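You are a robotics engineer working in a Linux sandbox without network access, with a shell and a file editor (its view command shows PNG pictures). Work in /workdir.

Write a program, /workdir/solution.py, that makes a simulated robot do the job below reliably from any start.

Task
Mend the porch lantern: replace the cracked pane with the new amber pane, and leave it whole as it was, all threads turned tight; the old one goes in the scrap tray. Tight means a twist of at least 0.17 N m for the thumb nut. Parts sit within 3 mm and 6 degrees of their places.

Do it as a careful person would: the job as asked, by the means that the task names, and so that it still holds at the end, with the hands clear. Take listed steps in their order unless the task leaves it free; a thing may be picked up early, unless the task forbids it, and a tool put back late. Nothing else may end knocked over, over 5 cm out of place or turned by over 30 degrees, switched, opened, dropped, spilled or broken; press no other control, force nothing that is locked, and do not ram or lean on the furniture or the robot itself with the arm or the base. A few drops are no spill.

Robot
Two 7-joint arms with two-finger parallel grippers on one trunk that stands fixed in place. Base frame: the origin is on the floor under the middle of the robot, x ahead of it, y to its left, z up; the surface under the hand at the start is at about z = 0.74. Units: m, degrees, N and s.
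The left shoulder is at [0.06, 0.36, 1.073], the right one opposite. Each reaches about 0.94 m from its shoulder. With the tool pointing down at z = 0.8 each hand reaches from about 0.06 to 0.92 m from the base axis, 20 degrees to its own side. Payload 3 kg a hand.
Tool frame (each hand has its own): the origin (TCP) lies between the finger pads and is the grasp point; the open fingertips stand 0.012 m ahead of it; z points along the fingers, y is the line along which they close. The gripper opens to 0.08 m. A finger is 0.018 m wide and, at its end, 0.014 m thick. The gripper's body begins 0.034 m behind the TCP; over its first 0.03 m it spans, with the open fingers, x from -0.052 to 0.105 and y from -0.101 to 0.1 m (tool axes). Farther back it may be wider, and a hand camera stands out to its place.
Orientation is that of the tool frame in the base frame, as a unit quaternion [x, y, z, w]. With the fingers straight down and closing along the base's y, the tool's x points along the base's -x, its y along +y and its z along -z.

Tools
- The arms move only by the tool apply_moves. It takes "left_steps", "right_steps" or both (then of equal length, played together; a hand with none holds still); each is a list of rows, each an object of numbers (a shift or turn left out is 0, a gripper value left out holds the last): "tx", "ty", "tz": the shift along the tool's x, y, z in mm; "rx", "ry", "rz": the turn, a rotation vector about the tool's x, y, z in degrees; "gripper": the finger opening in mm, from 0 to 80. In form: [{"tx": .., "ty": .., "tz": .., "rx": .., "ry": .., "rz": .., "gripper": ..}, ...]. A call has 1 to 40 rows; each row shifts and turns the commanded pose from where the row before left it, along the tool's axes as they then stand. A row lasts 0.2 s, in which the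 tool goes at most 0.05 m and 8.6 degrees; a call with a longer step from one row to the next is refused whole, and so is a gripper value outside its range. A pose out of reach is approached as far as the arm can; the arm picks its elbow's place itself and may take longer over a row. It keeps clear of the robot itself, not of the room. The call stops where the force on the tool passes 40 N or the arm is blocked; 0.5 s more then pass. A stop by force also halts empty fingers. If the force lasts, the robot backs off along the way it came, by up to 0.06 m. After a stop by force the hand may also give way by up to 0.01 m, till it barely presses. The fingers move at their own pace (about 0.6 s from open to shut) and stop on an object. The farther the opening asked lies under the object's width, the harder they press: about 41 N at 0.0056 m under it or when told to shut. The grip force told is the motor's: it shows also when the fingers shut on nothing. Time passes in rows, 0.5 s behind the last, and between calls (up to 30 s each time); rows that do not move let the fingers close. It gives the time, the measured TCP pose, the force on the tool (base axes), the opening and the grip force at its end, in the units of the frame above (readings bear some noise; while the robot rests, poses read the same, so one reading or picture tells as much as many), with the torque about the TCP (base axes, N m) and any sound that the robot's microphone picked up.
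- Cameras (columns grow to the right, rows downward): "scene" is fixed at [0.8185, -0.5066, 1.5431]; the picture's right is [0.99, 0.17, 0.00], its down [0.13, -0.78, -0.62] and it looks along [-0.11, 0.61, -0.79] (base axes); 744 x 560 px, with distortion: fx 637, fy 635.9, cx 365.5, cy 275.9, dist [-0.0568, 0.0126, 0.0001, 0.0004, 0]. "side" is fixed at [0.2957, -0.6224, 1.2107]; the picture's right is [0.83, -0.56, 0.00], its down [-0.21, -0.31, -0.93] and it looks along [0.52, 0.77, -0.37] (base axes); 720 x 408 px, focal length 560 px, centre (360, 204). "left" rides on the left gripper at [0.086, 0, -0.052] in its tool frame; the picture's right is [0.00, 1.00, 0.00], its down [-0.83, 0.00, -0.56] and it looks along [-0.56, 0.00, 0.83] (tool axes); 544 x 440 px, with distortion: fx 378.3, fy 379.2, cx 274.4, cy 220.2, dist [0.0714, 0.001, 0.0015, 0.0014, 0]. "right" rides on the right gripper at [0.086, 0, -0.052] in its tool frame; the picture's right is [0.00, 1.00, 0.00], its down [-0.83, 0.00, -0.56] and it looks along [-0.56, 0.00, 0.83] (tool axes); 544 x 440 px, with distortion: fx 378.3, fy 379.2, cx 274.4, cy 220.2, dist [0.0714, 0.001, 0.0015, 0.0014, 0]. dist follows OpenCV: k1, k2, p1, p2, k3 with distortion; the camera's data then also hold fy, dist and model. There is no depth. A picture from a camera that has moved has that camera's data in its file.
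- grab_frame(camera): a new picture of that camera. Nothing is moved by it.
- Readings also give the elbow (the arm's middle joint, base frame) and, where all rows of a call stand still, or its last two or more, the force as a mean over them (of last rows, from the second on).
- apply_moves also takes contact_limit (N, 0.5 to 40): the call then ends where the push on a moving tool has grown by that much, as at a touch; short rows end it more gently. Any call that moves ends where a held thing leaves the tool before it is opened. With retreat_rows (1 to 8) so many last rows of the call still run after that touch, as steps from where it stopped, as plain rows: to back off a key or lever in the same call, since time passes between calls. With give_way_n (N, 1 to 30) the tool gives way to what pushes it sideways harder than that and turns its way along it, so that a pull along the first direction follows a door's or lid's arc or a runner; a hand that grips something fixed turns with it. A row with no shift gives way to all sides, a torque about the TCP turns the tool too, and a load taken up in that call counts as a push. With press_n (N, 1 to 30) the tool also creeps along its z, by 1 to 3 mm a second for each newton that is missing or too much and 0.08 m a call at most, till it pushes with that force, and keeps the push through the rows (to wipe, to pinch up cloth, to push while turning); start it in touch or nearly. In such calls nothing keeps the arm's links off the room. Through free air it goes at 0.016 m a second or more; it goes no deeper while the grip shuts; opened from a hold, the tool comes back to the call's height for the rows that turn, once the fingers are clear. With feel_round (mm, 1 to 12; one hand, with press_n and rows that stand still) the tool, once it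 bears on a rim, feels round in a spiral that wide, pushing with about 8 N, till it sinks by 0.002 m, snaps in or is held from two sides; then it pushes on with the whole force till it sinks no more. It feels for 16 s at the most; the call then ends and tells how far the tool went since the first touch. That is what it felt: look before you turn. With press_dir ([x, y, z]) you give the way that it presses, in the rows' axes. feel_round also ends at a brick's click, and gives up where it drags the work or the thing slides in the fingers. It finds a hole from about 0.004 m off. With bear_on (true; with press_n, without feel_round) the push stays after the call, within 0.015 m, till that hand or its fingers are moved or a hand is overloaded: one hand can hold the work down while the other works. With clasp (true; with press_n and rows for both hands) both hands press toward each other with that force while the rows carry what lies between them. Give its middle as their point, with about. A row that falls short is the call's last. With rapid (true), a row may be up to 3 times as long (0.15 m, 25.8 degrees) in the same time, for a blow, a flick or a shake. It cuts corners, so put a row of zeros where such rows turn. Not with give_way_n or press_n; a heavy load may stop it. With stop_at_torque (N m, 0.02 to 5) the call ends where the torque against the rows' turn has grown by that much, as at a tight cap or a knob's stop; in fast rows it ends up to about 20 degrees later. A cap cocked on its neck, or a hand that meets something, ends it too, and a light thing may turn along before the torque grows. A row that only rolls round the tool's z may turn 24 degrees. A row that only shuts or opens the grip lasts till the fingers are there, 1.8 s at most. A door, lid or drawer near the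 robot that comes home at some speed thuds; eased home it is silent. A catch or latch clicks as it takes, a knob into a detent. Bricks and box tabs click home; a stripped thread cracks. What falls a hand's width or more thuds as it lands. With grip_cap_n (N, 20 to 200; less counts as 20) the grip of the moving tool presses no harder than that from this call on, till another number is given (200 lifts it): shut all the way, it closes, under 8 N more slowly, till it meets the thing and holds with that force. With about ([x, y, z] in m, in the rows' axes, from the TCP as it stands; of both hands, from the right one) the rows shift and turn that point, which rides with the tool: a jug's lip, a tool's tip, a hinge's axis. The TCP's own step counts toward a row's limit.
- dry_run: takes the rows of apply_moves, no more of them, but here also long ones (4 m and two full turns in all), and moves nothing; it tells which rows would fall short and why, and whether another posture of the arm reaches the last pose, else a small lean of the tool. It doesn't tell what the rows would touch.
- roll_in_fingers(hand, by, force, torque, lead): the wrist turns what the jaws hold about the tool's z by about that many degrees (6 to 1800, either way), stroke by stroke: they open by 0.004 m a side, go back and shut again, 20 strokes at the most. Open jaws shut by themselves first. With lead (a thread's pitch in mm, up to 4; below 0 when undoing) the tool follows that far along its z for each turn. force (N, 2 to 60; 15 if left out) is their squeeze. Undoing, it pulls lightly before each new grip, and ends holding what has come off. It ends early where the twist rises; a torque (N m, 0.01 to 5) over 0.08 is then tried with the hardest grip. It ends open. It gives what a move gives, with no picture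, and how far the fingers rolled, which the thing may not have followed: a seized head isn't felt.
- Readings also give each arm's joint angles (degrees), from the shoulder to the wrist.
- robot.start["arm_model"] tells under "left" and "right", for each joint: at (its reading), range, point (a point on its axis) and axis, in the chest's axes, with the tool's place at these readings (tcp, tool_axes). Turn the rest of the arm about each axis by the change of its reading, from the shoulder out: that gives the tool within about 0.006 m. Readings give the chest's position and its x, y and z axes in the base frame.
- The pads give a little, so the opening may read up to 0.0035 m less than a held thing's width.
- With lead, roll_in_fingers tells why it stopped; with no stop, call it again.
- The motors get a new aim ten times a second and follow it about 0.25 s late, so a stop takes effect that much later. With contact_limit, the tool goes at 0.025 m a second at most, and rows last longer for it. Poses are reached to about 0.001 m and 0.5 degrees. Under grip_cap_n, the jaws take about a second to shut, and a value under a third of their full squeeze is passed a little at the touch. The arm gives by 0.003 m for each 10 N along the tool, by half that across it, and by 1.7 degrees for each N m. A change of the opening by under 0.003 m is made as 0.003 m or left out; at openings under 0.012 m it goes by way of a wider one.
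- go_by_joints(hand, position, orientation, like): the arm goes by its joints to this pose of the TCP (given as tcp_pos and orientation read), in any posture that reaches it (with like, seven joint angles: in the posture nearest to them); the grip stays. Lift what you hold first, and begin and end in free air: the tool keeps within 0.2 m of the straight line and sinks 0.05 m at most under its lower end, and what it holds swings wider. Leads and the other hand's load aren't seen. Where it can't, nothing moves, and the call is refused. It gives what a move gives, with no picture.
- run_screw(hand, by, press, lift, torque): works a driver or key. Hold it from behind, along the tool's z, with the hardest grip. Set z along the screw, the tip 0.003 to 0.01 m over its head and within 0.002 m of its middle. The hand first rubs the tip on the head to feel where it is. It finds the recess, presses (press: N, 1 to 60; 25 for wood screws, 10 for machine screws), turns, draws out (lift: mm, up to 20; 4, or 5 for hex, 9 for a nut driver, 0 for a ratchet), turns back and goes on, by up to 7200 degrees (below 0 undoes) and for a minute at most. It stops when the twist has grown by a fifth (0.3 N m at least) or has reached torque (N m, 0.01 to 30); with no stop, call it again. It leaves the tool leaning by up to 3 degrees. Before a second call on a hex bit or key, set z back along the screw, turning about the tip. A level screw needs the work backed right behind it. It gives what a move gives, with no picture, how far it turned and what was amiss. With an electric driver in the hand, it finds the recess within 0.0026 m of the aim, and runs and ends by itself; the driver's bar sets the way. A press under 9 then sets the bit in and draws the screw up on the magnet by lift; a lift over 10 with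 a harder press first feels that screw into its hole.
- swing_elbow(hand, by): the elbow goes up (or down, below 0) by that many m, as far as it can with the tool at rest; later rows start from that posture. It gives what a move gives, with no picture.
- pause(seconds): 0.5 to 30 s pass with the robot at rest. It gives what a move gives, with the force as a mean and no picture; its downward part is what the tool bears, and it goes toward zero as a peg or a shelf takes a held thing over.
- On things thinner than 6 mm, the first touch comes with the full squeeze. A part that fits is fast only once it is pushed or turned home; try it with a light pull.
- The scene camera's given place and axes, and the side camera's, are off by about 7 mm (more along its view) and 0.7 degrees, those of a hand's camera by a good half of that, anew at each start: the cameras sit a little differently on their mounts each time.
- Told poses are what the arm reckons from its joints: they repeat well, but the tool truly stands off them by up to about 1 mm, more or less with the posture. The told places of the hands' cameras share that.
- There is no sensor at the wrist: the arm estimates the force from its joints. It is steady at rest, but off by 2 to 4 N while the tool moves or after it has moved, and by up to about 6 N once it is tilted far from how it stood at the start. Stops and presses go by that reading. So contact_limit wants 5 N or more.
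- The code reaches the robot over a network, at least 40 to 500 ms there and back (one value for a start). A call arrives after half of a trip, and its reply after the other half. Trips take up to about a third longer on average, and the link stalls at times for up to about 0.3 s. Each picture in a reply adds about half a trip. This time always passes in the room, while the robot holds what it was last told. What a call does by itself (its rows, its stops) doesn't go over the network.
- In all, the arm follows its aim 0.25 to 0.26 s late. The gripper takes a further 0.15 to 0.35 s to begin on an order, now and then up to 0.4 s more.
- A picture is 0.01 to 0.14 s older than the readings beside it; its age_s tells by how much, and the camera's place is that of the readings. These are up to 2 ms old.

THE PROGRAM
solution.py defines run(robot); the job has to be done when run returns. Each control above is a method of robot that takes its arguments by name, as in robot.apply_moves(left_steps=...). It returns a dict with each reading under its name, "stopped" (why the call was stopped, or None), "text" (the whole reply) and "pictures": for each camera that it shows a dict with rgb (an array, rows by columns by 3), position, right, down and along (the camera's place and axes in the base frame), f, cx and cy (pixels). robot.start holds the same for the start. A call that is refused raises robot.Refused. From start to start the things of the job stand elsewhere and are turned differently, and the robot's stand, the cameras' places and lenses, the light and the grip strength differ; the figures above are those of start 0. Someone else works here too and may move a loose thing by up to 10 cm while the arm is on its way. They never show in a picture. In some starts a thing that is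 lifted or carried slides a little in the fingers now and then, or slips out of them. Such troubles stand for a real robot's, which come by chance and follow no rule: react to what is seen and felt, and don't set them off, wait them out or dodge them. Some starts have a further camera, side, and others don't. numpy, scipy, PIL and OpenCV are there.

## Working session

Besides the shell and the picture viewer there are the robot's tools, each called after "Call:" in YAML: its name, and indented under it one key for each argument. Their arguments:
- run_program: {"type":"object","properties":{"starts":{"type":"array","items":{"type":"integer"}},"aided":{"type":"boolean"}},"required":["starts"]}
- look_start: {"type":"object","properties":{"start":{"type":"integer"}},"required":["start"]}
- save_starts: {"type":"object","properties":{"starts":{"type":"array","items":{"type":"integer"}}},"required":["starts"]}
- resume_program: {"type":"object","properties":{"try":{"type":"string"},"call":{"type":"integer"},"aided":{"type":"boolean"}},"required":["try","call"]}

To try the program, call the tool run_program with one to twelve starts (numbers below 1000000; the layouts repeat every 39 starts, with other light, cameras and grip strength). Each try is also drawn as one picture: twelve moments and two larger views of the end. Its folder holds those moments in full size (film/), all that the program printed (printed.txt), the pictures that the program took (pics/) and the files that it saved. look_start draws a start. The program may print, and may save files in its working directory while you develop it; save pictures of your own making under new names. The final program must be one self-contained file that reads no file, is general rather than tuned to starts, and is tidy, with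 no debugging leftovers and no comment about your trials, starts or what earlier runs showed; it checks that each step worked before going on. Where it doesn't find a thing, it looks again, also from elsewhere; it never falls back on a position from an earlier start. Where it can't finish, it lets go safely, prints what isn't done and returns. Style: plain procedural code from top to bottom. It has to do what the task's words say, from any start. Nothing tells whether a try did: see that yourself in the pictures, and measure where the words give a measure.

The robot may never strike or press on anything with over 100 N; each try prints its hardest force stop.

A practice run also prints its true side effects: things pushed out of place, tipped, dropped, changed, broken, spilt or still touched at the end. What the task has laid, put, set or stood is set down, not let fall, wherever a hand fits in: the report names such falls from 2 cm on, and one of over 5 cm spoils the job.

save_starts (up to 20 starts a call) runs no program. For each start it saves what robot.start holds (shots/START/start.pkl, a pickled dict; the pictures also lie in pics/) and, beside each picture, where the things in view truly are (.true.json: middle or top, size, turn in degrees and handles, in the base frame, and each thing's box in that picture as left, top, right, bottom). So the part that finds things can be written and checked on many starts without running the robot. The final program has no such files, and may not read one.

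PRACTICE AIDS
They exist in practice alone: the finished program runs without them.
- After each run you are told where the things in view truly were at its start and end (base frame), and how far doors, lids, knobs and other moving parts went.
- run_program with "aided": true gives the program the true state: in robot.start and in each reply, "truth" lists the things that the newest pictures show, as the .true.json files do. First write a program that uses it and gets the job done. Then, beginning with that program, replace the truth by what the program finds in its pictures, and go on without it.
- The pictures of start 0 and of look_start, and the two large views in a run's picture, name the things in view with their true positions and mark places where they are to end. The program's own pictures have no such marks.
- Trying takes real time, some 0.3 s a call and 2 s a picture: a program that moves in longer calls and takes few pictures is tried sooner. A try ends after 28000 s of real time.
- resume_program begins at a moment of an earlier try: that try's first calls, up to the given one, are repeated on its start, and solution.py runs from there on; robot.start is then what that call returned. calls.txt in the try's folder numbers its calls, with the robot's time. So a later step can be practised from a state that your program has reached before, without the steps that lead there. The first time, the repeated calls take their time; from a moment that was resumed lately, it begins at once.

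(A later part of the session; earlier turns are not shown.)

```bash
cd /workdir && cat src/motion.py && sed -n 1,420p src/job.py
```

```text
"""Mends the porch lantern: thumb nuts and roof off, cracked pane into the tray, new pane in, roof and nuts on.

Lengths are in m, angles in degrees and finger openings in mm. A pose is (x, y, z, yaw) in the base frame;
that of a tilted thing goes on with a rotation about its own x and y.
"""
import cv2
import numpy as np
from scipy.ndimage import map_coordinates
from scipy.optimize import least_squares
from scipy.spatial.transform import Rotation

TABLE = 0.74
SEAT, POST_TOP, ROOF_TOP, STUD_TOP, NUT_TOP = TABLE + np.array([0.018, 0.138, 0.142, 0.151, 0.156])
LOOSE_NUT_TOP = NUT_TOP + 0.0059
PANE_W, PANE_H, PANE_T = 0.083, 0.119, 0.003
ROOF_W = 0.1286
SIDE = 0.046  # from the lantern's middle to its panes and studs
KNOB = 0.038  # the grip on the knob, above the roof's underside
NUT_GRIP = TABLE + 0.1615  # the lowest grip on a nut at which the gripper's body clears the knob
THREAD = 2190  # a nut's turn from tight to free
LAST_TURN = 170  # the part of it that is undone under a pull
STROKE = 288
OVER_LANTERN, OVER_WITH_PANE, LOW_WITH_PANE = TABLE + np.array([0.22, 0.29, 0.17])
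ELBOW_ROOM = 0.19  # from the lantern's middle to where a hand can work on the table
AHEAD = (0.72, 0.05)  # the table ahead of the robot, where the search for the lantern begins
SHOULDER = {"left": np.array([0.06, 0.36]), "right": np.array([0.06, -0.36])}
NEAR, FAR = 0.315, 0.78  # a hand's reach from its shoulder with the fingers down
REST = {"left": np.array([0.44, 0.62, 1.12]), "right": np.array([0.48, -0.6, 1.12])}
UP = np.array([0.0, 0.0, 1.0])
UPRIGHT = np.zeros(3)

state = {}


# Geometry

def wrap(angle, near=0.0, period=360.0):
    return (angle - near + period / 2) % period - period / 2 + near


def heading(yaw):
    return np.array([np.cos(np.radians(yaw)), np.sin(np.radians(yaw)), 0.0])


def turn(yaw):
    return np.column_stack([heading(yaw), heading(yaw + 90), UP])


def rotation(vector):
    return Rotation.from_rotvec(vector, degrees=True).as_matrix()


def axes_of(pose):
    return turn(pose[3]) @ rotation([*pose[4:], 0]) if len(pose) > 4 else turn(pose[3])


def at(xy, *rest):
    return np.array([xy[0], xy[1], *rest], float)


def apart(a, b):
    return np.hypot(a[0] - b[0], a[1] - b[1])


def bearing(a, b):
    return np.degrees(np.arctan2(b[1] - a[1], b[0] - a[0]))


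def pointing_down(yaw, lean=UPRIGHT):
    """The tool's axes with the fingers down and the camera looking towards the yaw."""
    return turn(yaw) @ np.diag([-1.0, 1.0, -1.0]) @ rotation(lean)


def nearest_hand(place):
    """The hand nearest to the place, unless its arm cannot fold that far."""
    return min(SHOULDER, key=lambda hand: (apart(SHOULDER[hand], place) < NEAR, apart(SHOULDER[hand], place)))


def reaches(hand, x, y):
    distance = apart(SHOULDER[hand], (x, y))
    return (distance > NEAR) & (distance < FAR)


def mid_yaw(hand, place):
    """The middle of the wrist's range at that place."""
    return bearing(SHOULDER[hand], place) + (-45 if hand == "left" else 45)


def handy_yaw(hand, place, yaw, period=360.0, span=150.0):
    middle = mid_yaw(hand, place)
    return np.clip(wrap(yaw, middle, period), middle - span, middle + span)


# Moving the hands. The moves return True if they were stopped.

def reading(hand, name):
    return state["now"][hand + "_" + name]


def tool(hand):
    """The tool's position, its yaw as far as the wrist is wound, and its lean."""
    position = np.array(reading(hand, "tcp_pos"), float)
    axes = Rotation.from_quat(reading(hand, "orientation")).as_matrix()
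    wrist = reading(hand, "joint angles")[6] * (1 if hand == "left" else -1)
    yaw = np.degrees(np.arctan2(-axes[0, 1] - axes[1, 0], axes[1, 1] - axes[0, 0]))
    yaw = wrap(yaw, wrist + bearing(SHOULDER[hand], position))
    return position, yaw, Rotation.from_matrix(pointing_down(yaw).T @ axes).as_rotvec(degrees=True)


def play(hand, rows, **options):
    rows = [{key: float(value) for key, value in row.items()} for row in rows]
    for first in range(0, len(rows), 40):
        state["now"] = state["robot"].apply_moves(**{hand + "_steps": rows[first:first + 40]}, **options)
        if state["now"]["stopped"]:
            return True
    return False


def move(hand, position, yaw=None, lean=UPRIGHT, step=0.04, opening=None, **options):
    start, first_yaw, first_lean = tool(hand)
    way, swing, tip = position - start, 0.0 if yaw is None else yaw - first_yaw, lean - first_lean
    count = int(max(np.linalg.norm(way) / step, np.hypot(swing, np.linalg.norm(tip)) / 7.5)) + 1
    rows, axes = [], pointing_down(first_yaw, first_lean)
    for part in np.arange(1, count + 1) / count:
        goal = pointing_down(first_yaw + part * swing, first_lean + part * tip)
        values = [*axes.T @ way * 1000 / count, *Rotation.from_matrix(axes.T @ goal).as_rotvec(degrees=True)]
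        rows.append(dict(zip(("tx", "ty", "tz", "rx", "ry", "rz"), values)))
        axes = goal
    if opening is not None:
        rows[0]["gripper"] = opening
    return play(hand, rows, **options)


def settle(hand, position, yaw, lean=UPRIGHT, within=0.0007, **options):
    """Goes to the pose and corrects what is left. True if the tool is there."""
    if move(hand, position, yaw, lean, **options):
        return False
    for _ in range(8):
        here, yaw_now, lean_now = tool(hand)
        if np.linalg.norm(here - position) < within and np.linalg.norm([yaw_now - yaw, *lean_now - lean]) < 0.45:
            return True
        if move(hand, here + 0.6 * (position - here), yaw_now + 0.6 * (yaw - yaw_now), lean_now + 0.6 * (lean - lean_now)):
            return False
    return np.linalg.norm(tool(hand)[0] - position) < 0.003


def shift(hand, by, step=0.02, **options):
    count = int(np.linalg.norm(by) / step) + 1
    values = pointing_down(*tool(hand)[1:]).T @ by * 1000 / count
    return play(hand, [dict(zip(("tx", "ty", "tz"), values))] * count, **options)


def spin(hand, degrees, rate=24.0, **options):
    """Rolls the tool about its own axis, anticlockwise from above."""
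    count = int(abs(degrees) / rate - 1e-6) + 1
    return play(hand, [{"rz": -degrees / count}] * count, **options)


def feel_round(hand, width):
    play(hand, [{}] * 3, press_n=8, feel_round=width)


def grip(hand, opening):
    play(hand, [{"gripper": opening}])
    state["shut"][hand] = opening == 0
    return reading(hand, "gripper_width")


def holding(hand):
    return state["shut"][hand] and reading(hand, "gripper_width") > 0.001


def let_go(hand, opening, rise=0.04):
    grip(hand, opening)
    shift(hand, rise * UP)


def safe_height(hand):
    return OVER_WITH_PANE if holding(hand) and reading(hand, "gripper_width") < 0.006 else OVER_LANTERN


def straighten(hand):
    """Brings the elbow back over the arm once it has wandered, so that the wrist has its full range."""
    joints = reading(hand, "joint angles")
    if abs(joints[2]) < 40 and abs(joints[1] * np.sin(np.radians(joints[2]))) < 12:
        return
    here, yaw, _ = tool(hand)
    move(hand, at(here, max(here[2], OVER_WITH_PANE)), yaw)
    sense, ahead = 1 if hand == "left" else -1, bearing(SHOULDER[hand], here)
    like = [-sense * ahead, joints[1] * np.cos(np.radians(joints[2])), 0, joints[3], 0, joints[5], sense * (yaw - ahead)]
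    try:
        state["now"] = state["robot"].go_by_joints(hand=hand, position=reading(hand, "tcp_pos"),
                                                   orientation=reading(hand, "orientation"), like=[float(a) for a in like])
    except state["robot"].Refused:
        state["now"] = state["robot"].swing_elbow(hand=hand, by=0.1)


def travel(hand, position, yaw, opening=None):
    """Up, across and down, once the other hand is out of the way."""
    if state["working"] not in (None, hand):
        rest(state["working"])
    state["working"] = hand
    if opening is not None:
        state["shut"][hand] = False
    if not holding(hand):
        straighten(hand)
    here, yaw_now, _ = tool(hand)
    safe, step = safe_height(hand), 0.03 if holding(hand) else 0.045
    if here[2] < safe - 0.005 and move(hand, at(here, safe), yaw_now, step=step):
        return True
    if move(hand, at(position, max(position[2], safe)), yaw, step=step, opening=opening):
        return True
    return position[2] < safe - 0.005 and move(hand, position, yaw, contact_limit=12)


def rest(hand):
    travel(hand, REST[hand], 0.0)
    state["working"] = None


# Looking and grasping

def picture(hand):
    return developed(state["robot"].grab_frame(camera=hand)["pictures"][hand], state["mounts"].get(hand))


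def look(hand, point, yaw, height, angle=28.0):
    """A picture of the point from that height above it, the line of sight at that angle to the vertical."""
    if apart(SHOULDER[hand], point) < NEAR and not holding(hand):
        hand = nearest_hand(point)
    height = max(height, safe_height(hand) + 0.052 - point[2])
    yaw = handy_yaw(hand, point, yaw)
    back = height * np.tan(np.radians(angle)) - 0.086
    travel(hand, point[:3] + (height - 0.052) * UP - back * heading(yaw), yaw)
    return picture(hand)


def seek(hand, see, guess, name, height=0.17):
    """Finds a thing where it is thought to be, else from higher up, from another side and round about."""
    aside = -60 if hand == "left" else 60
    for attempt, (yaw, *by) in enumerate([(0, 0, 0), (0, 0, 0), (aside, 0, 0), (0, -0.18, 0), (0, 0, 0.2), (0, 0, -0.2),
                                          (0, 0.12, 0), (-aside, 0, 0)]):
        middle = at(guess[:2] + by, *guess[2:])
        first = found = see(look(hand, middle, yaw, 0.36 if attempt else height), middle)
        if found is not None and (attempt or apart(found, middle) > 0.03):
            found = see(look(hand, found, 0, height), found)
        if found is not None and apart(found, first) < 0.025:
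            return found
    raise RuntimeError(name + " is not to be seen")


def free_place(hand, wish, radius, shun=None, by=ELBOW_ROOM + 0.01):
    """The nearest place to the wish with bare table round it, within reach and that far from what is to be shunned."""
    for yaw in (0, -60, 60):
        points, clearance = see_clearance(look(hand, at(wish, TABLE), yaw, 0.4, 24), wish)
        x, y = points[..., 0], points[..., 1]
        good = (clearance > radius) & reaches(hand, x, y) & reaches(hand, x - 0.01, y)
        if shun is not None:
            good &= apart((x, y), shun) > by
        if good.any():
            return points[good][np.argmin(apart((x[good], y[good]), wish))][:2]
    raise RuntimeError("there is no free place on the table")


def grasp(hand, see, pose, hold, opening, widths, above):
    """Takes a last look from just above and grips as hold(pose) says. Gives the thing's pose, or None on a miss."""
    position, yaw, lean = hold(pose)
    along = pointing_down(yaw, lean)[:, 2]
    if travel(hand, position - above * along, yaw, opening):
        return None
    before, pose = pose, see(picture(hand), pose)
    if pose is None or apart(pose, before) > 0.012:
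        return None
    position, yaw, lean = hold(pose)
    if settle(hand, position - min(above, 0.04) * along, yaw, lean) and not move(hand, position, yaw, lean, contact_limit=10):
        if widths[0] < grip(hand, 0) < widths[1]:
            return pose
    let_go(hand, opening)
    return None


def set_down(hand, position, yaw, opening):
    """Lowers what is held till it rests on the table, and lets go."""
    if not travel(hand, position + 0.03 * UP, yaw) and holding(hand):
        move(hand, position - 0.006 * UP, yaw, step=0.003, contact_limit=8)
    elif holding(hand):
        shift(hand, (position[2] - 0.006 - tool(hand)[0][2]) * UP, step=0.003, contact_limit=8)
    arrived = holding(hand)
    let_go(hand, opening)
    return arrived


# The lantern as a whole

def find_lantern(hand):
    """The roof looks the same after half a turn, but a lantern that has turned with a nut has left that stud in place."""
    studs = [stud_place(index, 0) for index in (0, 1)]
    pose = seek(hand, see_roof if state["roofed"] else see_frame, state["lantern"], "the lantern")
    state["lantern"] = at(pose, POST_TOP, pose[3])
    if any(apart(stud_place(1 - index, 0), studs[index]) < 0.02 for index in (0, 1)):
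        state["lantern"][3] += 180
    return state["lantern"]


def over_roof(point):
    return np.abs((point - state["lantern"][:3]) @ turn(state["lantern"][3]))[:2].max() < 0.066


def stud_place(index, z):
    return at(state["lantern"][:3] + turn(state["lantern"][3]) @ at(STUDS[index], 0), z)


def pane_place(lantern, z):
    """The pose of the pane to be changed, at that height, with the yaw pointing into the lantern."""
    yaw = lantern[3] + state["side"]
    return at(lantern[:3] - SIDE * heading(yaw), z, yaw)


def calibrate(hand):
    """Finds the error of the hand camera's mount by circling over the lantern."""
    sense = 1 if hand == "right" else -1
    for _ in range(3):
        lantern, views, poses = find_lantern(hand), [], []
        for yaw, rise, aside in ((-45, 0, 0), (0, 0, 0), (90, 0, 0), (180, 0, 0), (90, 0.1, -0.07), (0, 0.1, -0.07)):
            travel(hand, at(lantern, TABLE + 0.245 + rise) + aside * heading(sense * yaw + 45), sense * yaw)
            view = picture(hand)
            pose, share = match(view, ROOF_WITH_NUTS, lantern, 0.02, 4, max(view["slack"], 0.002))
            if share > 0.55:
                views.append(view)
                poses.append(pose)
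        if len(views) > 4:
            mount, pose = solve_mount(views, ROOF_WITH_NUTS, poses)
            if max(apart(fit(mounted(view, mount), ROOF_WITH_NUTS, pose, 0.0002)[0], pose) for view in views) < 0.0012:
                state["mounts"][hand], state["lantern"] = mount, pose
                return
    raise RuntimeError("the " + hand + " camera's pictures do not agree")


def grasp_knob(hand, roof, yaw):
    see = see_askew_roof if len(roof) > 4 else lambda *where: see_roof(*where, 0.002)
    return grasp(hand, see, roof, lambda pose: (pose[:3] + KNOB * axes_of(pose)[:, 2], yaw, UPRIGHT), 64, (0.03, 0.038), 0.05)


def grasp_wall(quarter, opening):
    """Pinches the top of a pane of the open lantern with the right hand: the one to be changed, or so many degrees on."""
    def hold(lantern):
        pane = pane_place(lantern + (0, 0, 0, quarter), SEAT + PANE_H - 0.018)
        return pane[:3], handy_yaw("right", pane, pane[3] + 90, 180), UPRIGHT

    return grasp("right", see_frame, state["lantern"], hold, opening, (0.001, 0.005), 0.1) is not None


def move_lantern(goal):
    """Turns the lantern by its knob and then carries it just over the table, or slides it if no nut holds the roof.

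    The jaws close along the way, so that it cannot swing over in them if its foot drags.
    """
    hand = min(SHOULDER, key=lambda name: max(apart(SHOULDER[name], goal), apart(SHOULDER[name], state["lantern"])))
    lift = 0.007 if any(state["screwed"]) else 0.0
    for _ in range(7):
        lantern = find_lantern(hand)
        swing = wrap(goal[3] - lantern[3])
        if apart(lantern, goal) < 0.003 and abs(swing) < 2.5:
            return
        place, yaw = lantern, mid_yaw(hand, lantern) - swing / 2
        if abs(swing) < 25:
            place, yaw = goal, wrap(bearing(lantern, goal) + 90, yaw, 180)
        if grasp_knob(hand, lantern, yaw) is not None:
            height = tool(hand)[0][2] + lift
            if not shift(hand, lift * UP, step=0.004):
                settle(hand, at(place, height), yaw + swing, within=0.001, step=0.012)
            shift(hand, -lift * UP, step=0.003)
            here, yaw_now, _ = tool(hand)
            state["lantern"] = at(here, POST_TOP, lantern[3] + yaw_now - yaw)
            let_go(hand, 64)
    raise RuntimeError("the lantern could not be moved")


def draw_lantern_from(thing, quarters):
    """Draws the open lantern by one of those walls away from the dropped thing that leans on it or lies too near."""
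    lantern = find_lantern("right")
    quarter = min(quarters, key=lambda yaw: abs(wrap(lantern[3] + state["side"] + yaw - bearing(lantern, thing))))
    inward = heading(lantern[3] + state["side"] + quarter)
    way = 0.1 * (inward if (thing[:3] - lantern[:3]) @ inward < -0.03 else -inward)
    if apart(thing, lantern) > 0.24 or apart(lantern[:3] + way, state["work"]) > 0.155:
        raise RuntimeError("a dropped part stands where it cannot be laid flat")
    if grasp_wall(quarter, 24):
        shift("right", way, step=0.006)
        state["lantern"] = lantern + at(way, 0, 0)
        let_go("right", 24)


def keep_lantern_near(hand):
    lantern, work = find_lantern(hand), state["work"]
    if apart(lantern, work) > 0.05 or abs(wrap(lantern[3] - work[3])) > 40:
        move_lantern(work)


def inspect_pane(hand):
    """A picture from outside of the pane to be changed, and its share of dark lines, or None if it is gone."""
    pane = pane_place(find_lantern(hand), SEAT + PANE_H / 2)
    view = look(hand, pane[:3] + 0.015 * UP, pane[3], 0.22, 38)
    return view, see_cracks(view, pane[:3] - PANE_T / 2 * heading(pane[3]), heading(pane[3] + 90), UP)


def looks_cracked(hand):
    cracks = inspect_pane(hand)[1]
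    return cracks is not None and cracks > CRACKED


def bring_lantern_near():
    rest("right")
    rest("left")
    hand = nearest_hand(find_lantern("left"))
    calibrate(hand)
    home = state["home"] = state["lantern"]
    wish = home[0] - 0.235, np.clip(home[1] - 0.02, -0.05, 0.1)
    state["work"] = at(free_place(hand, wish, 0.095), POST_TOP, home[3])
    move_lantern(state["work"])
    calibrate("right")
    calibrate("left")


def find_cracked_pane():
    """Finds the cracked side and turns it to the middle of the table, where a pane that slips is safest."""
    facing = wrap(state["lantern"][3], 0, 90) - state["lantern"][3]
    for side in facing + np.array([0, -90, 90, 180] * 2):
        state["side"] = side
        if looks_cracked("right" if 45 < wrap(state["lantern"][3] + side) < 135 else "left"):
            state["work"][3] = 180 - side
            move_lantern(state["work"])
            return
    raise RuntimeError("no pane looks cracked")


def put_lantern_back():
    home = state["home"]
    hand = nearest_hand(home)
    points, clearance = see_clearance(look(hand, at(home, TABLE), 0, 0.4, 24), home)
    if clearance[len(points) // 2, len(points) // 2] < 0.065:
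        home = at(free_place(hand, home, 0.07), *home[2:])
    move_lantern(home)


# The thumb nuts

def stroke_ends(place):
    middle = mid_yaw("left", place)
    return middle - STROKE / 2, middle + STROKE / 2


def grasp_nut_on_stud(index, top, yaw):
    """Grips the nut on that stud, whose top is at that height. Gives where the grip is."""
    height = max(NUT_GRIP, top + 0.002)
    for _ in range(3):
        nut = grasp("left", see_nut, at(stud_place(index, top), top, 0),
                    lambda pose: (at(pose, height), yaw, UPRIGHT), 34, (0.02, 0.025), 0.05)
        if nut is not None:
            return at(nut, height)
        find_lantern("left")
    raise RuntimeError("a nut could not be gripped on its stud")


def lantern_turn():
    """Lets go of the nut and sees by how much the lantern has turned along with it."""
    before = state["lantern"][3]
    let_go("left", 31)
    return wrap(find_lantern("left")[3] - before)


def regrip_nut(place, yaw):
    grip("left", 31)
    spin("left", yaw - tool("left")[1])
    move("left", place, yaw)
    if grip("left", 0) < 0.008:
        raise RuntimeError("the fingers have lost the nut on its stud")


def run_nut(place, degrees):
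    """Turns the gripped nut on its thread in quick strokes, anticlockwise if degrees is above 0."""
    sense, left = np.sign(degrees), abs(degrees)
    start = stroke_ends(place)[0 if sense > 0 else 1]
    for _ in range(int(left / STROKE) + 6):
        if abs(tool("left")[1] - start) > 10:
            regrip_nut(place, start)
        if sense < 0:
            shift("left", -0.002 * UP)
        first = tool("left")[1]
        spin("left", sense * min(left, STROKE), stop_at_torque=0.3)
        done = abs(tool("left")[1] - first)
        left -= done
        place = at(place, np.clip(place[2] + sense * done * 2e-6, NUT_GRIP, NUT_GRIP + 0.002))
        if left < 10:
            return place
    raise RuntimeError("a nut binds on its thread")


def raise_nut(stud):
    """Lifts the gripped nut till the stud shows bare. If it does not, lowers the nut again and gives False."""
    here = tool("left")[0]
    shift("left", 0.024 * UP, step=0.004)
    if not holding("left") or see_stud(picture("left"), stud) is not None:
        return True
    move("left", here, step=0.003)
    return not holding("left")


def lift_nut_off(place):
    """Turns the gripped nut off the last of its thread under a light pull."""
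    for _ in range(4):
        regrip_nut(place, stroke_ends(place)[0])
        shift("left", 0.0016 * UP)
        play("left", [{"rz": -8, "tz": -0.04}] * (STROKE // 8))
        if raise_nut(place):
            return
    raise RuntimeError("a nut will not come off its stud")


def unscrew(index):
    """Leaves the nut from that stud in the fingers, unless it slips out."""
    start = stroke_ends(stud_place(index, 0))[0]
    for rate in (4, 8, 24):
        grasp_nut_on_stud(index, NUT_TOP, start)
        shift("left", -0.003 * UP)
        spin("left", 60, rate)
        loosened = 60 - lantern_turn()
        if loosened > 30:
            break
    else:
        raise RuntimeError("a nut will not come loose")
    place = run_nut(grasp_nut_on_stud(index, NUT_TOP, start), THREAD - loosened - LAST_TURN)
    lift_nut_off(place)
    state["screwed"][index] = False


def parking_place(lantern):
    x, y = state["work"][:2]
    return free_place("left", (x - 0.01, min(y + 0.24, 0.31)), 0.055, lantern)


def park_nut(hand, place, yaw=0.0):
    """False if the nut slips out on the way."""
    arrived = holding(hand) and set_down(hand, at(place, TABLE + 0.015), yaw, 40)
    state["nut"] = tool(hand)[0][:2]
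    return arrived


def nuts_on_roof():
    """The nuts that lie loose on the roof."""
    lantern = find_lantern("left")
    fixed = [stud_place(index, 0) for index in (0, 1) if state["screwed"][index]]
    return [nut for yaw in (0, -90, -180) for nut in see_nuts_on(look("left", lantern, yaw, 0.22, 20), ROOF_TOP)
            if over_roof(nut) and all(apart(nut, stud) > 0.015 for stud in fixed)]


def grasp_loose_nut(hand, nut, height, yaw, opening):
    def see(view, guess):
        return min(see_nuts_on(view, nut[2] - 0.009), key=lambda found: apart(found, guess), default=None)

    return grasp(hand, see, nut, lambda found: (at(found, height), yaw, UPRIGHT), opening, (0.012, 0.029), 0.06)


def sits_on_stud(index):
    """True if a nut stands upright at the top of that stud's thread."""
    top = at(stud_place(index, 0), LOOSE_NUT_TOP, 0)
    nut = see_nut(look("left", top, -90, 0.12), top)
    return nut is not None and apart(nut, top) < 0.004


def clear_roof():
    """Moves any nut that has dropped on the roof, or back on its stud, to the table."""
    for aside, rise in zip((0, 180, 25, -25, 0) * 2, (0, 0.0025) * 5):
        nuts = nuts_on_roof()
        if not nuts:
            return
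        nut, place = nuts[0], parking_place(state["lantern"])
        index = int(apart(stud_place(1, 0), nut) < apart(stud_place(0, 0), nut))
        stud, yaw = stud_place(index, 0), handy_yaw("left", nut, bearing(nut, state["lantern"]) + aside)
        if apart(stud, nut) < 0.011 and sits_on_stud(index):
            lift_nut_off(run_nut(grasp_nut_on_stud(index, LOOSE_NUT_TOP, stroke_ends(stud)[1]), -LAST_TURN))
        elif grasp_loose_nut("left", nut, NUT_GRIP + rise, yaw, 40) is not None:
            if apart(stud, tool("left")[0]) < 0.007 and not raise_nut(stud):
                let_go("left", 40)
        park_nut("left", place)
    raise RuntimeError("a dropped nut could not be taken off the roof")


def take_nuts_off():
    for index in (0, 1):
        keep_lantern_near("left")
        place = parking_place(state["lantern"])
        unscrew(index)
        if not park_nut("left", place):
            clear_roof()
        state["parked"].append(state["nut"])


def find_nut():
    """A nut on the table, looked for where it was last and then all round the lantern, or None."""
    lantern = state["lantern"]
    views = [(place, 0) for place in [state["nut"]] + state["parked"]]
    for distances in ((0.13, 0.13, 0.13, 0.13), (0.33, 0.28, 0.33, 0.22)):
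        views += [(lantern[:3] - distance * heading(yaw), yaw) for yaw, distance in zip((-90, 0, 90, 180), distances)]
    for place, yaw in views:
        view = look("left" if place[1] > -0.1 else "right", at(place, TABLE), yaw, 0.36, 18)
        for nut in sorted(see_nuts_on(view, TABLE), key=lambda nut: apart(nut, place)):
            sight = on_level(view, project(view, nut), ROOF_TOP)
            if not over_roof(sight) and nut[0] < state["home"][0] + 0.12 and 0.06 < apart(nut, lantern) < 0.55:
                return nut
    return None


def roll_nut(nut, yaw, pinch):
    """Grips the nut across with the hand leaning one way and sets it down leaning the other way.

    The pinch is where the nut's middle lies in the tool's frame.
    """
    for angle, opening in ((-33.0, 0), (48.0, 38)):
        lean = np.array([0, angle, 0])
        over = at(nut[:2] - (pointing_down(yaw, lean) @ pinch)[:2], TABLE + 0.034)
        settle("left", over, yaw, lean)
        move("left", at(over, TABLE + 0.016), yaw, lean, contact_limit=6)
        grip("left", opening)
        shift("left", 0.018 * UP)


def turn_nut_over(flat):
    """Takes the gripped nut to a roomy place and rolls it off its rim, or first on to its rim if it lies flat."""
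    place = free_place("left", state["work"][:2] + (-0.02, 0.36), 0.125, state["lantern"], 0.3)
    yaw = bearing(SHOULDER["left"], place) + 90
    if park_nut("left", place, yaw):
        if flat:
            roll_nut(place, yaw, (0.006, 0, 0.0096))
        roll_nut(place, yaw, (-0.003, 0, 0.007))


def centre_nut():
    """Grips the nut on the table anew from another side. True if it is then upright and centred in the fingers."""
```

```bash
cd /workdir && sed -n 420,972p src/job.py
```

```text
    """Grips the nut on the table anew from another side. True if it is then upright and centred in the fingers."""
    here, flat = tool("left")[0], reading("left", "gripper_width") > 0.019
    let_go("left", 36, 0.06)
    upright = see_nut(picture("left"), at(here, TABLE + 0.014, 0)) is not None
    move("left", here, contact_limit=10)
    for swing in (90, -90):
        spin("left", swing)
        if grip("left", 0) > 0.019:
            if not upright:
                turn_nut_over(flat and swing > 0)
            return upright
        grip("left", 36)
    let_go("left", 44)
    return False


def fetch_nut():
    """Leaves a nut in the left hand. One that lies awkwardly or out of reach is first put somewhere handier."""
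    work, missed = state["work"], 0
    for _ in range(16):
        nut = find_nut()
        if nut is None:
            clear_roof()
            nut = find_nut()
        if nut is None:
            raise RuntimeError("a nut is not to be seen")
        state["nut"] = nut[:2]
        if apart(nut, state["lantern"]) < ELBOW_ROOM:
            away = nut + (ELBOW_ROOM + 0.03) * heading(bearing(nut, state["lantern"]))
            move_lantern(at(free_place(nearest_hand(away), away[:2], 0.09, nut), *work[2:]))
        hand = "left" if reaches("left", *nut[:2]) and nut[1] > -0.28 else "right"
        displaced, facing = apart(state["lantern"], work) > 0.06, bearing(nut, state["lantern"])
        if hand == "right" or missed or displaced and apart(nut, work) < ELBOW_ROOM + 0.005:
            place = parking_place(work) if hand == "left" else free_place("left", work[:2] - (0.1, 0.18), 0.04, work)
            yaw = handy_yaw(hand, nut, facing + (0, 45, 0, 90, -22, 22, -67, 67)[missed % 8])
            missed = missed + 1 if grasp_loose_nut(hand, nut, TABLE + 0.015, yaw, 44) is None else 0
            if not missed and not park_nut(hand, place):
                clear_roof()
        elif displaced:
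            move_lantern(work)
        elif grasp_loose_nut(hand, nut, TABLE + 0.015, handy_yaw(hand, nut, facing, span=105) - 45, 44) is None:
            missed = 1
        elif centre_nut():
            return
    raise RuntimeError("a nut could not be picked up")


def start_nut(index):
    """Sets a nut on that stud and gives it its first turn. True if it then sits there."""
    fetch_nut()
    start = stroke_ends(stud_place(index, 0))[1]
    stud = None
    for _ in range(3):
        guess = stud_place(index, STUD_TOP)
        travel("left", at(guess, OVER_LANTERN), start)
        stud = see_stud(picture("left"), guess)
        if stud is not None or not holding("left"):
            break
        find_lantern("left")
    if stud is None and holding("left"):
        raise RuntimeError("a stud is not to be seen")
    if not holding("left") or not settle("left", at(stud, STUD_TOP + 0.024), start, within=0.0005) or not holding("left"):
        park_nut("left", state["nut"])
        return False
    move("left", at(stud, STUD_TOP + 0.006), start, contact_limit=8)
    if holding("left") and tool("left")[0][2] > STUD_TOP + 0.0135:
        feel_round("left", 3)
    if holding("left"):
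        shift("left", -0.002 * UP)
        spin("left", -90, 6)
    state["nut"] = stud[:2]
    if abs(lantern_turn()) > 20:
        raise RuntimeError("a nut has jammed on its stud")
    return sits_on_stud(index)


def tighten(index):
    """Screws the nut down till the lantern turns along with it or the fingers keep slipping, both past the twist asked for."""
    start, stops = stroke_ends(stud_place(index, 0))[1], 0
    run_nut(grasp_nut_on_stud(index, LOOSE_NUT_TOP, start), -(THREAD - 90 - 120))
    lantern_turn()
    for _ in range(16):
        grasp_nut_on_stud(index, NUT_TOP, start - 90)
        shift("left", -0.003 * UP)
        stops += spin("left", -45, 3, stop_at_torque=0.22)
        spin("left", -20, 2)
        if lantern_turn() < -8 or stops > 7:
            top = at(stud_place(index, 0), NUT_TOP, 0)
            nut = see_nut(look("left", top, -90, 0.12), top, 0.0029)
            return nut is not None and nut[2] < NUT_TOP + 0.0015
    return False


def put_nuts_on():
    for index in (1, 0):
        for _ in range(8):
            keep_lantern_near("left")
            if start_nut(index):
                break
            clear_roof()
        else:
            raise RuntimeError("a nut would not go on its stud")
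        if not tighten(index):
            raise RuntimeError("a nut would not go tight on the roof")
        state["screwed"][index] = True


# The roof

def find_roof():
    """The roof on the lantern, seated or not, or on the table."""
    roof, lantern = state["roof"], state["lantern"]
    if apart(roof, lantern) < 0.13:
        found = see_loose_roof(look("right", lantern, 0, 0.2), at(lantern, POST_TOP + 0.006, roof[3]), 0.006)
        if found is not None:
            return found
    guess = at(roof, TABLE, roof[3])
    found = see_loose_roof(look("right", guess, 0, 0.36), guess)
    guess = guess if found is None else at(found, TABLE, found[3])
    if apart(guess, lantern) < 0.165:
        draw_lantern_from(guess, (0, 90, 180, 270))
    return seek("right", see_loose_roof, guess, "the roof")


def turn_roof_over(roof, place):
    """Pinches the high edge of the upturned roof, stands it aslant on the opposite edge and lets it sink with its knob up."""
    if apart(roof, state["lantern"]) < 0.24:
        draw_lantern_from(roof, (0, 90, 180, 270))
        return
    hand, edge = nearest_hand(roof), roof[:3] - ROOF_W / 2 * axes_of(roof)[:, 0]
    yaw = handy_yaw(hand, edge, roof[3] + 90, 180)
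    lean = np.array([15 * np.sign(heading(yaw + 90) @ heading(roof[3])), 0, 0])
    hold = edge + 0.01 * pointing_down(yaw, lean)[:, 2], yaw, lean
    if grasp(hand, lambda view, pose: pose, roof, lambda pose: hold, 50, (0.002, 0.03), 0.07) is None:
        return
    shift(hand, 0.07 * UP, step=0.006)
    yaw = handy_yaw(hand, place, bearing(place, state["lantern"]))
    if holding(hand) and not travel(hand, at(place, LOW_WITH_PANE), yaw):
        move(hand, at(place, TABLE + 0.11), yaw, -3 * lean)
        shift(hand, -0.04 * UP, contact_limit=8)
    state["roof"] = at(tool(hand)[0], TABLE, yaw)
    grip(hand, 40)
    shift(hand, -0.04 * pointing_down(*tool(hand)[1:])[:, 2], step=0.004)


def park_roof(place):
    for _ in range(9):
        roof = state["roof"] = find_roof()
        on_table = roof[2] < TABLE + 0.06
        if on_table and len(roof) == 4 and apart(roof, place) < 0.02:
            return
        if axes_of(roof)[2, 2] < 0:
            turn_roof_over(roof, place)
            continue
        hand = nearest_hand(roof) if on_table else "right"
        outward = handy_yaw(hand, place, bearing(place, state["lantern"]))
        yaw = handy_yaw(hand, roof, bearing(roof, state["lantern"])) if on_table else outward
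        if grasp_knob(hand, roof, yaw) is not None:
            if shift(hand, 0.02 * UP, step=0.005) and not holding(hand):
                let_go(hand, 64)
                continue
            set_down(hand, at(place, TABLE + KNOB), outward, 64)
            state["roof"] = at(tool(hand)[0], TABLE, roof[3] + tool(hand)[1] - yaw)
    raise RuntimeError("the roof could not be set aside")


def roof_place():
    return free_place("right", state["work"][:2] + (-0.08, -0.185), 0.08, state["lantern"])


def take_roof_off():
    keep_lantern_near("right")
    state["roof"], state["roofed"] = state["lantern"], False
    park_roof(roof_place())


def roof_is_seated(roof):
    if len(roof) > 4 or abs(roof[2] - POST_TOP) > 0.002 or apart(roof, state["lantern"]) > 0.012:
        return False
    state["lantern"] = at(roof, POST_TOP, wrap(roof[3], state["lantern"][3], 180))
    for index in (0, 1):
        stud = stud_place(index, STUD_TOP)
        if see_stud(look("right", stud, 90, 0.12, 20), stud) is None:
            return False
    return True


def put_roof_on():
    for _ in range(12):
        roof = state["roof"] = find_roof()
        if roof_is_seated(roof):
            state["roofed"] = True
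            return
        if len(roof) > 4 or roof[2] > TABLE + 0.01:
            park_roof(roof_place())
            continue
        hand = nearest_hand(roof)
        lantern = find_lantern(hand)
        first = handy_yaw(hand, roof, bearing(roof, lantern))
        roof = grasp_knob(hand, roof, first)
        if roof is None:
            continue
        twist = roof[3] - first
        yaw = handy_yaw(hand, lantern, lantern[3] - twist, 180)
        travel(hand, at(lantern, OVER_LANTERN), yaw)
        here = tool(hand)[0]
        state["roof"] = at(here, POST_TOP, yaw + twist)
        if holding(hand):
            gripped = at(here, here[2] - KNOB, tool(hand)[1] + twist)
            held = see_held_roof(picture(hand), gripped)
            held = gripped if held is None else held
            goal = lantern[:3] + here - held[:3]
            yaw = tool(hand)[1] + wrap(lantern[3] - held[3], 0, 180)
            if settle(hand, goal + 0.018 * UP, yaw, within=0.0005):
                move(hand, goal - 0.004 * UP, yaw, contact_limit=8)
                if holding(hand) and tool(hand)[0][2] > goal[2] + 0.004:
                    feel_round(hand, 4)
        if holding(hand) and tool(hand)[0][2] > goal[2] + 0.016:
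            shift(hand, -0.04 * UP, contact_limit=8)
        let_go(hand, 64)
    raise RuntimeError("the roof would not go on")


# A pane that has slipped out of the fingers

def find_loose_pane(guess, cracked):
    """The middle and axes of the cracked or the whole pane outside the lantern, on which two looks agree."""
    lantern = state["lantern"]
    walls = [lantern + (0, 0, 0, state["side"] + yaw) for yaw in (-90, 0, 90)]
    views = [(guess, -90), (guess, 90)] + [(lantern[:3] + distance * heading(angle), yaw) for distance, angle, yaw in (
        (0.1, 0, 180), (0.25, 0, 0), (0.34, -50, 0), (0.25, 60, 0), (0.13, 180, 0), (0.2, -90, 90), (0.14, 90, -90))]
    for place, yaw in views:
        view = look(nearest_hand(place), at(place, TABLE), yaw, 0.36, 18)
        for pane in sorted(see_loose_panes(view, walls), key=lambda pane: apart(pane, guess)):
            normal = rotation(pane[3:])[:, 2]
            facing = bearing(normal * np.sign(normal @ (view["position"] - pane[:3])), (0, 0))
            if abs(normal[2]) > 0.8:
                facing = bearing(pane, lantern) if apart(pane, lantern) < 0.22 else 0
            view = look(nearest_hand(pane), pane, facing, 0.25)
            for seen in see_loose_panes(view, walls):
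                axes = rotation(seen[3:])
                cracks = see_cracks(view, seen[:3], axes[:, 0], axes[:, 1], 0.36)
                if np.linalg.norm((seen - pane)[:3]) < 0.015 and cracks is not None and (cracks > CRACKED / 3) == cracked:
                    return seen[:3], axes
    raise RuntimeError("the dropped pane is not to be seen")


def slide_pane(start, goal, yaw, swing=0.0, opening=70):
    """Presses the spread fingertips on the pane at the start and draws it to the goal."""
    hand = nearest_hand((start[:2] + goal[:2]) / 2)
    yaw = handy_yaw(hand, start, yaw)
    if not travel(hand, at(start, TABLE + 0.075), yaw, opening):
        move(hand, at(start, TABLE + 0.008), yaw, contact_limit=6)
        last = mid_yaw(hand, goal) + np.clip(yaw + swing - mid_yaw(hand, goal), -155, 155)
        move(hand, at(goal, tool(hand)[0][2]), last, step=0.008, press_n=8)
    shift(hand, 0.03 * UP)


def slide_pane_on(pane, spot):
    """Draws the flat pane one stretch on its way round the lantern to the spot, turning it. Gives where it should be then."""
    lantern, lane = state["lantern"][:3], spot[:3] + (0.1, 0.075, 0)
    distance, swing = apart(pane, lantern), wrap(spot[3] - pane[3], 0, 180)
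    angle = wrap(bearing(lantern, pane), 0 if pane[1] < state["roof"][1] else 80)
    start, yaw = pane[:3], angle + 180
    if apart(pane, lane) < 0.14 and abs(swing) < 25:
        goal = spot
    elif apart(pane, lane) < 0.03:
        goal = lane + (0.03, 0.1, 0)
    elif angle < -45:
        goal = lane
    elif distance > 0.24:
        goal, yaw, swing = lantern + 0.215 * heading(max(angle - 10, -20)), angle, 0.0
    else:
        next_angle = max(angle - 40, -52)
        goal, swing = lantern + 0.165 * heading(next_angle), next_angle - angle
        start = lantern + max(distance, 0.135) * heading(angle)
    slide_pane(start, goal[:2] + start[:2] - pane[:2], yaw, swing, 70 if apart(start, pane) < 0.005 else 24)
    return goal


def scoop_pane(pane):
    """Grips the pane by the end that hangs over the table's edge and holds it upright. Gives its foot in the tool's frame."""
    inward, yaw, level = heading(wrap(pane[3], 90, 180)), wrap(pane[3] - 90, 0, 180), np.array([-90.0, 0, 0])
    end = at(pane, TABLE + 0.0025) - (PANE_H / 2 - 0.022) * inward
    travel("right", end - 0.05 * inward + 0.2 * UP, yaw, 30)
    move("right", end - 0.05 * inward + 0.13 * UP, yaw, level)
    if not move("right", end - 0.05 * inward, yaw, level, contact_limit=10) and settle("right", end - 0.045 * inward, yaw, level):
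        move("right", end, yaw, level, contact_limit=8)
        if not 0.001 < grip("right", 0) < 0.005:
            grip("right", 30)
            shift("right", -0.05 * inward)
    shift("right", 0.02 * UP, step=0.005)
    here = tool("right")[0]
    move("right", at(here + 0.09 * inward * holding("right"), LOW_WITH_PANE), yaw)
    move("right", at(end + (0.1, 0.11, 0), LOW_WITH_PANE), yaw, step=0.03)
    return np.array([0, 0, PANE_H - 0.022])


def pick_up_pane(guess, cracked):
    """Takes up the dropped pane with the right hand. It is too wide for the jaws, so it is slid over the table's edge first.

    Gives its foot in the tool's frame, or None if it is the cracked one and could be slid into the tray.
    """
    spot = at(state["home"][:2] - (0.25, 0.4), TABLE, 80)
    view = look("right", spot[:3] - (0.05, 0, 0), -90, 0.27, 15)
    spot[1] = see_table_edge(view, spot[:3] - (0.05, 0, 0)) + PANE_H / 2 - 0.042
    pane = None
    for _ in range(16):
        if pane is None:
            guess, axes = find_loose_pane(guess, cracked)
            normal = axes[:, 2] * np.sign(axes[2, 2])
            downhill, tray = bearing((0, 0), normal), state["tray"]
            if cracked and apart(guess, tray) < 0.065:
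                lead, swing = 0.012 * heading(downhill), wrap(tray[3] - bearing((0, 0), axes[:, 1]), 0, 180)
                slide_pane(guess + lead, tray[:3] + lead, wrap(downhill, 0, 180), swing, 40)
                return None
            if normal[2] < 0.75:
                draw_lantern_from(guess, (180,))
                continue
            by_roof = apart(guess, state["roof"]) < 0.12
            if by_roof or guess[2] > TABLE + 0.006:
                away = bearing(state["roof"], guess) if by_roof else downhill
                goal = np.maximum(guess + 0.08 * heading(away), spot[:3] + (-0.16, 0, 0))
                slide_pane(guess + 0.02 * heading(away), goal, away + 180, opening=40)
                continue
        elif apart(pane, spot) < 0.007 and abs(wrap(pane[3] - spot[3], 0, 180)) < 9:
            return scoop_pane(pane)
        else:
            guess = slide_pane_on(pane, spot)
        facing = bearing(guess, state["lantern"]) if apart(guess, state["lantern"]) < 0.22 else 0
        pane = see_flat_pane(look(nearest_hand(guess), at(guess, TABLE), facing, 0.25, 20), guess)
    raise RuntimeError("the dropped pane could not be picked up")


# The panes

def before_opening(distance, z):
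    """The point that far outside the empty slots, and the yaw along them."""
    slot = pane_place(state["lantern"], z)
    return slot[:3] - distance * heading(slot[3]), slot[3] - 90


def carry_pane(hand, goal, yaw):
    """Takes the pane, if it is still held, straight to the goal, or else over the lantern if that is in the way."""
    way, yaw = np.linspace(tool(hand)[0], goal, 30), handy_yaw(hand, goal, yaw, 180)
    if holding(hand) and np.any((apart(way.T, state["lantern"]) < 0.115) & (way[:, 2] < OVER_WITH_PANE - 0.02)):
        travel(hand, goal, yaw)
    elif holding(hand):
        move(hand, goal, yaw, step=0.03)


def held_pane(hand, foot):
    """The middle of the held pane's lower edge in the tool's frame; foot is where it was at the grip."""
    position, yaw, _ = tool(hand)
    for aside in (0.0, 0.03, -0.03, 0.06):
        if aside and holding(hand):
            move(hand, position + aside * heading(0), yaw)
        here, yaw_now, lean = tool(hand)
        sight = see_pane_tip(picture(hand), here, pointing_down(yaw_now, lean)) if holding(hand) else None
        if sight is not None:
            camera, way = sight
            corner = camera + way * (foot[0] + PANE_W / 2 - camera[0]) / way[0]
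            if not corner[2] > foot[2] + 0.006:
                corner = camera + way * (foot[2] - camera[2]) / way[2]
            return corner - (PANE_W / 2, 0, 0)
    return None


def lay_in_tray(hand, tray, length):
    """Stands the held pane on the tray's floor and lets it sink back on one finger till it lies flat."""
    ahead = heading(wrap(tray[3], 0, 180))
    yaw, lean = handy_yaw(hand, tray, tray[3] + 90, 180), np.array([15.0, 0, 0])
    if pointing_down(yaw, lean)[:, 2] @ ahead < 0:
        lean = -lean
    along = pointing_down(yaw, lean)[:, 2]
    across = np.cos(np.radians(15)) * ahead + np.sin(np.radians(15)) * UP
    foot = at(tray, TABLE + 0.004) + 0.067 * ahead
    for rise, options in ((0.04, {"step": 0.02}), (-0.006, {"contact_limit": 8})):
        if holding(hand):
            move(hand, foot - length * along + rise * UP, yaw, lean, **options)
    if not holding(hand):
        return
    grip(hand, 14)
    move(hand, foot - 0.098 * along, yaw, lean, step=0.006)
    grip(hand, 70)
    for slope in np.radians([40, 50, 60, 70, 78]):
        top = foot + PANE_H * (np.cos(slope) * UP - np.sin(slope) * ahead)
        move(hand, top + 0.033 * across + 0.006 * along, yaw, lean, step=0.006)
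    shift(hand, -0.008 * ahead, step=0.002)
    shift(hand, 0.08 * UP)


def lies_in_tray(hand):
    view = look(hand, state["tray"], 0, 0.28)
    tray = state["tray"] = match(view, TRAY_RIM, state["tray"], 0.06, 20)[0]
    floor = patch(view, tray[:3] + 0.006 * UP, heading(tray[3]), heading(tray[3] + 90), (0.077, 0.062), 0.002)[0]
    rim = sample(view, project(view, placed(box(0.168, 0.137, 0.025, 0), tray)[None, :, :3]))
    return warm_share(floor) > 0.38 and warm_share(rim) < 0.06


def fetch_pane(lost_at, cracked):
    """Draws the pane out of the lantern's opening with the right hand, or else picks it up where it has dropped.

    Gives the middle of its lower edge in the tool's frame.
    """
    for opening in (36, 70, 70):
        if inspect_pane("right")[1] is None:
            break
        if grasp_wall(0, opening):
            shift("right", (OVER_WITH_PANE - tool("right")[0][2]) * UP, step=0.008)
            carry_pane("right", *before_opening(0.085, OVER_WITH_PANE))
            return np.array([0, 0, PANE_H - 0.018])
    return pick_up_pane(lost_at, cracked)


def scrap_old_pane():
    hand, lost_at = "right", state["lantern"]
    state["tray"] = seek(hand, see_tray, at(state["home"][:2] + (0.02, -0.22), TABLE, 0), "the scrap tray")
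    if not looks_cracked(hand):
        raise RuntimeError("the cracked pane is not where it was")
    for _ in range(7):
        foot, tray = fetch_pane(lost_at, True), state["tray"]
        for before in (0.14, 0.0):
            carry_pane(hand, at(tray[:3] - before * heading(wrap(tray[3], 0, 180)), LOW_WITH_PANE), tray[3] + 90)
        if holding(hand):
            seen = see_tray(picture(hand), tray)
            tray = state["tray"] = seek(hand, see_tray, tray, "the scrap tray") if seen is None else seen
            seen = held_pane(hand, foot)
            lay_in_tray(hand, tray, foot[2] + 0.01 if seen is None else seen[2])
        lost_at = tool(hand)[0]
        let_go(hand, 70)
        if lies_in_tray(hand):
            return
    raise RuntimeError("the cracked pane is not in the tray")


def take_new_pane():
    """Draws the new pane out of its stand. Gives the middle of its lower edge in the tool's frame."""
    def hold(pane):
        yaw = wrap(pane[3], 0, 180)
        lean = np.array([pane[4] * np.sign(heading(yaw) @ heading(pane[3])), 0, 0])
        return pane[:3] + 0.024 * pointing_down(yaw, lean)[:, 2], yaw, lean

    for _ in range(5):
        pane = state["new pane"] = seek("left", see_new_pane, state["new pane"], "the new pane", 0.23)
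        pane = grasp("left", see_new_pane, pane, hold, 30, (0.001, 0.005), 0.075)
        if pane is not None:
            position, yaw, lean = tool("left")
            axes = pointing_down(yaw, lean)
            foot = (pane[:3] - position) @ axes + (0, 0, PANE_H)
            shift("left", -0.06 * axes[:, 2], step=0.008)
            return foot
    raise RuntimeError("the new pane could not be taken from its stand")


def regrip_pane(hand, length):
    """Stands the held pane where the lantern stood, to set it straight, and grips it anew. Gives its foot in the tool's frame."""
    ahead = bearing(state["work"], state["home"])
    place = state["lantern"][:3] + 0.22 * heading(ahead)
    yaw = handy_yaw(hand, place, ahead + 90, 180)
    if not travel(hand, at(place, TABLE + length + 0.03), yaw):
        move(hand, at(place, TABLE + length - 0.008), yaw, contact_limit=8)
    if holding(hand):
        grip(hand, 13)
        settle(hand, at(place, TABLE + PANE_H - 0.024), yaw)
        grip(hand, 0)
        length = tool(hand)[0][2] - TABLE
        shift(hand, 0.04 * UP)
    return np.array([np.nan, 0, length])


def lower_into_slots(hand, foot):
    """Lines the held pane up with its slots and lowers it to its seat. False if it catches on the way."""
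    for height, descend in ((STUD_TOP + 0.03, False), (POST_TOP + 0.005, True)):
        for checked in (False, True):
            slot = pane_place(state["lantern"], height)
            yaw = handy_yaw(hand, slot, slot[3] - 90, 180)
            goal = slot[:3] - pointing_down(yaw) @ foot
            if descend and not checked and move(hand, goal, yaw, contact_limit=7):
                return False
            if not settle(hand, goal, yaw, within=0.0004) or not holding(hand):
                return False
            if not checked:
                seen = see_frame(picture(hand), state["lantern"])
                if seen is None or apart(seen, state["lantern"]) > 0.008:
                    return False
                state["lantern"] = seen
    shift(hand, -0.007 * UP, step=0.002)
    wiggle = [(0, 1), (0, -1), (0, -1), (0, 1), (1, 1), (0, -1), (0, -1), (-1, 0), (-1, 0), (0, 1), (0, 1), (1, -1)]
    play(hand, [{"tx": along, "ty": 1.6 * across} for along, across in wiggle])
    if shift(hand, -0.012 * UP, contact_limit=7):
        return False
    shift(hand, (max(SEAT + foot[2] - 0.002, STUD_TOP - 0.032) - tool(hand)[0][2]) * UP, contact_limit=12)
    return True


def pane_is_seated(hand):
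    view, cracks = inspect_pane(hand)
    top = pane_place(state["lantern"], SEAT + PANE_H) + (0, 0, 0, 90)
    seen = see_pane_top(view, [top])
    return cracks is not None and seen is not None and abs((seen - top)[:3] @ heading(top[3] + 90)) < 0.002


def fit_new_pane():
    state["new pane"] = at(state["home"][:2] + (0, 0.16), TABLE + 0.127, 0)
    find_lantern("left")
    hand, foot, catches = "left", take_new_pane(), 0
    for _ in range(12):
        carry_pane(hand, *before_opening(0.085, OVER_WITH_PANE))
        seen, aside = held_pane(hand, foot), (0, 0.0013, -0.0013)[catches % 3]
        if (seen is None or not lower_into_slots(hand, seen + (aside, 0, 0))) and holding(hand):
            catches += 1
            shift(hand, (OVER_WITH_PANE - tool(hand)[0][2]) * UP, step=0.008)
            find_lantern(hand)
            foot = regrip_pane(hand, foot[2] if seen is None else seen[2])
            continue
        lost_at = tool(hand)[0]
        let_go(hand, 24)
        if pane_is_seated(hand):
            return
        stand = state["new pane"]
        if apart(lost_at, stand) < 0.05 and see_new_pane(look("left", stand, 0, 0.23), stand) is not None:
            hand, foot = "left", take_new_pane()
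        else:
            hand, foot = "right", fetch_pane(lost_at, False)
    raise RuntimeError("the new pane would not go into its slots")


# The job

def withdraw():
    """Sets down whatever is still held and takes both hands clear."""
    for hand in sorted(REST, key=lambda name: name != state["working"]):
        if holding(hand):
            shift(hand, (TABLE + 0.012 - tool(hand)[0][2]) * UP, contact_limit=8)
            let_go(hand, reading(hand, "gripper_width") * 1000 + 12)
        rest(hand)


def run(robot):
    state.clear()
    state.update(robot=robot, now=robot.start, mounts={}, shut={"left": False, "right": False}, working=None,
                 lantern=at(AHEAD, POST_TOP, 0), roofed=True, screwed=[True, True], parked=[])
    steps = [bring_lantern_near, find_cracked_pane, take_nuts_off, take_roof_off, scrap_old_pane,
             fit_new_pane, put_roof_on, put_nuts_on, put_lantern_back]
    try:
        while steps:
            steps[0]()
            steps.pop(0)
        print("The lantern is mended.")
    except Exception as trouble:
        print(f"Stopped, as {trouble}. Not done:", ", ".join(step.__name__.replace("_", " ") for step in steps))
    withdraw()
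```

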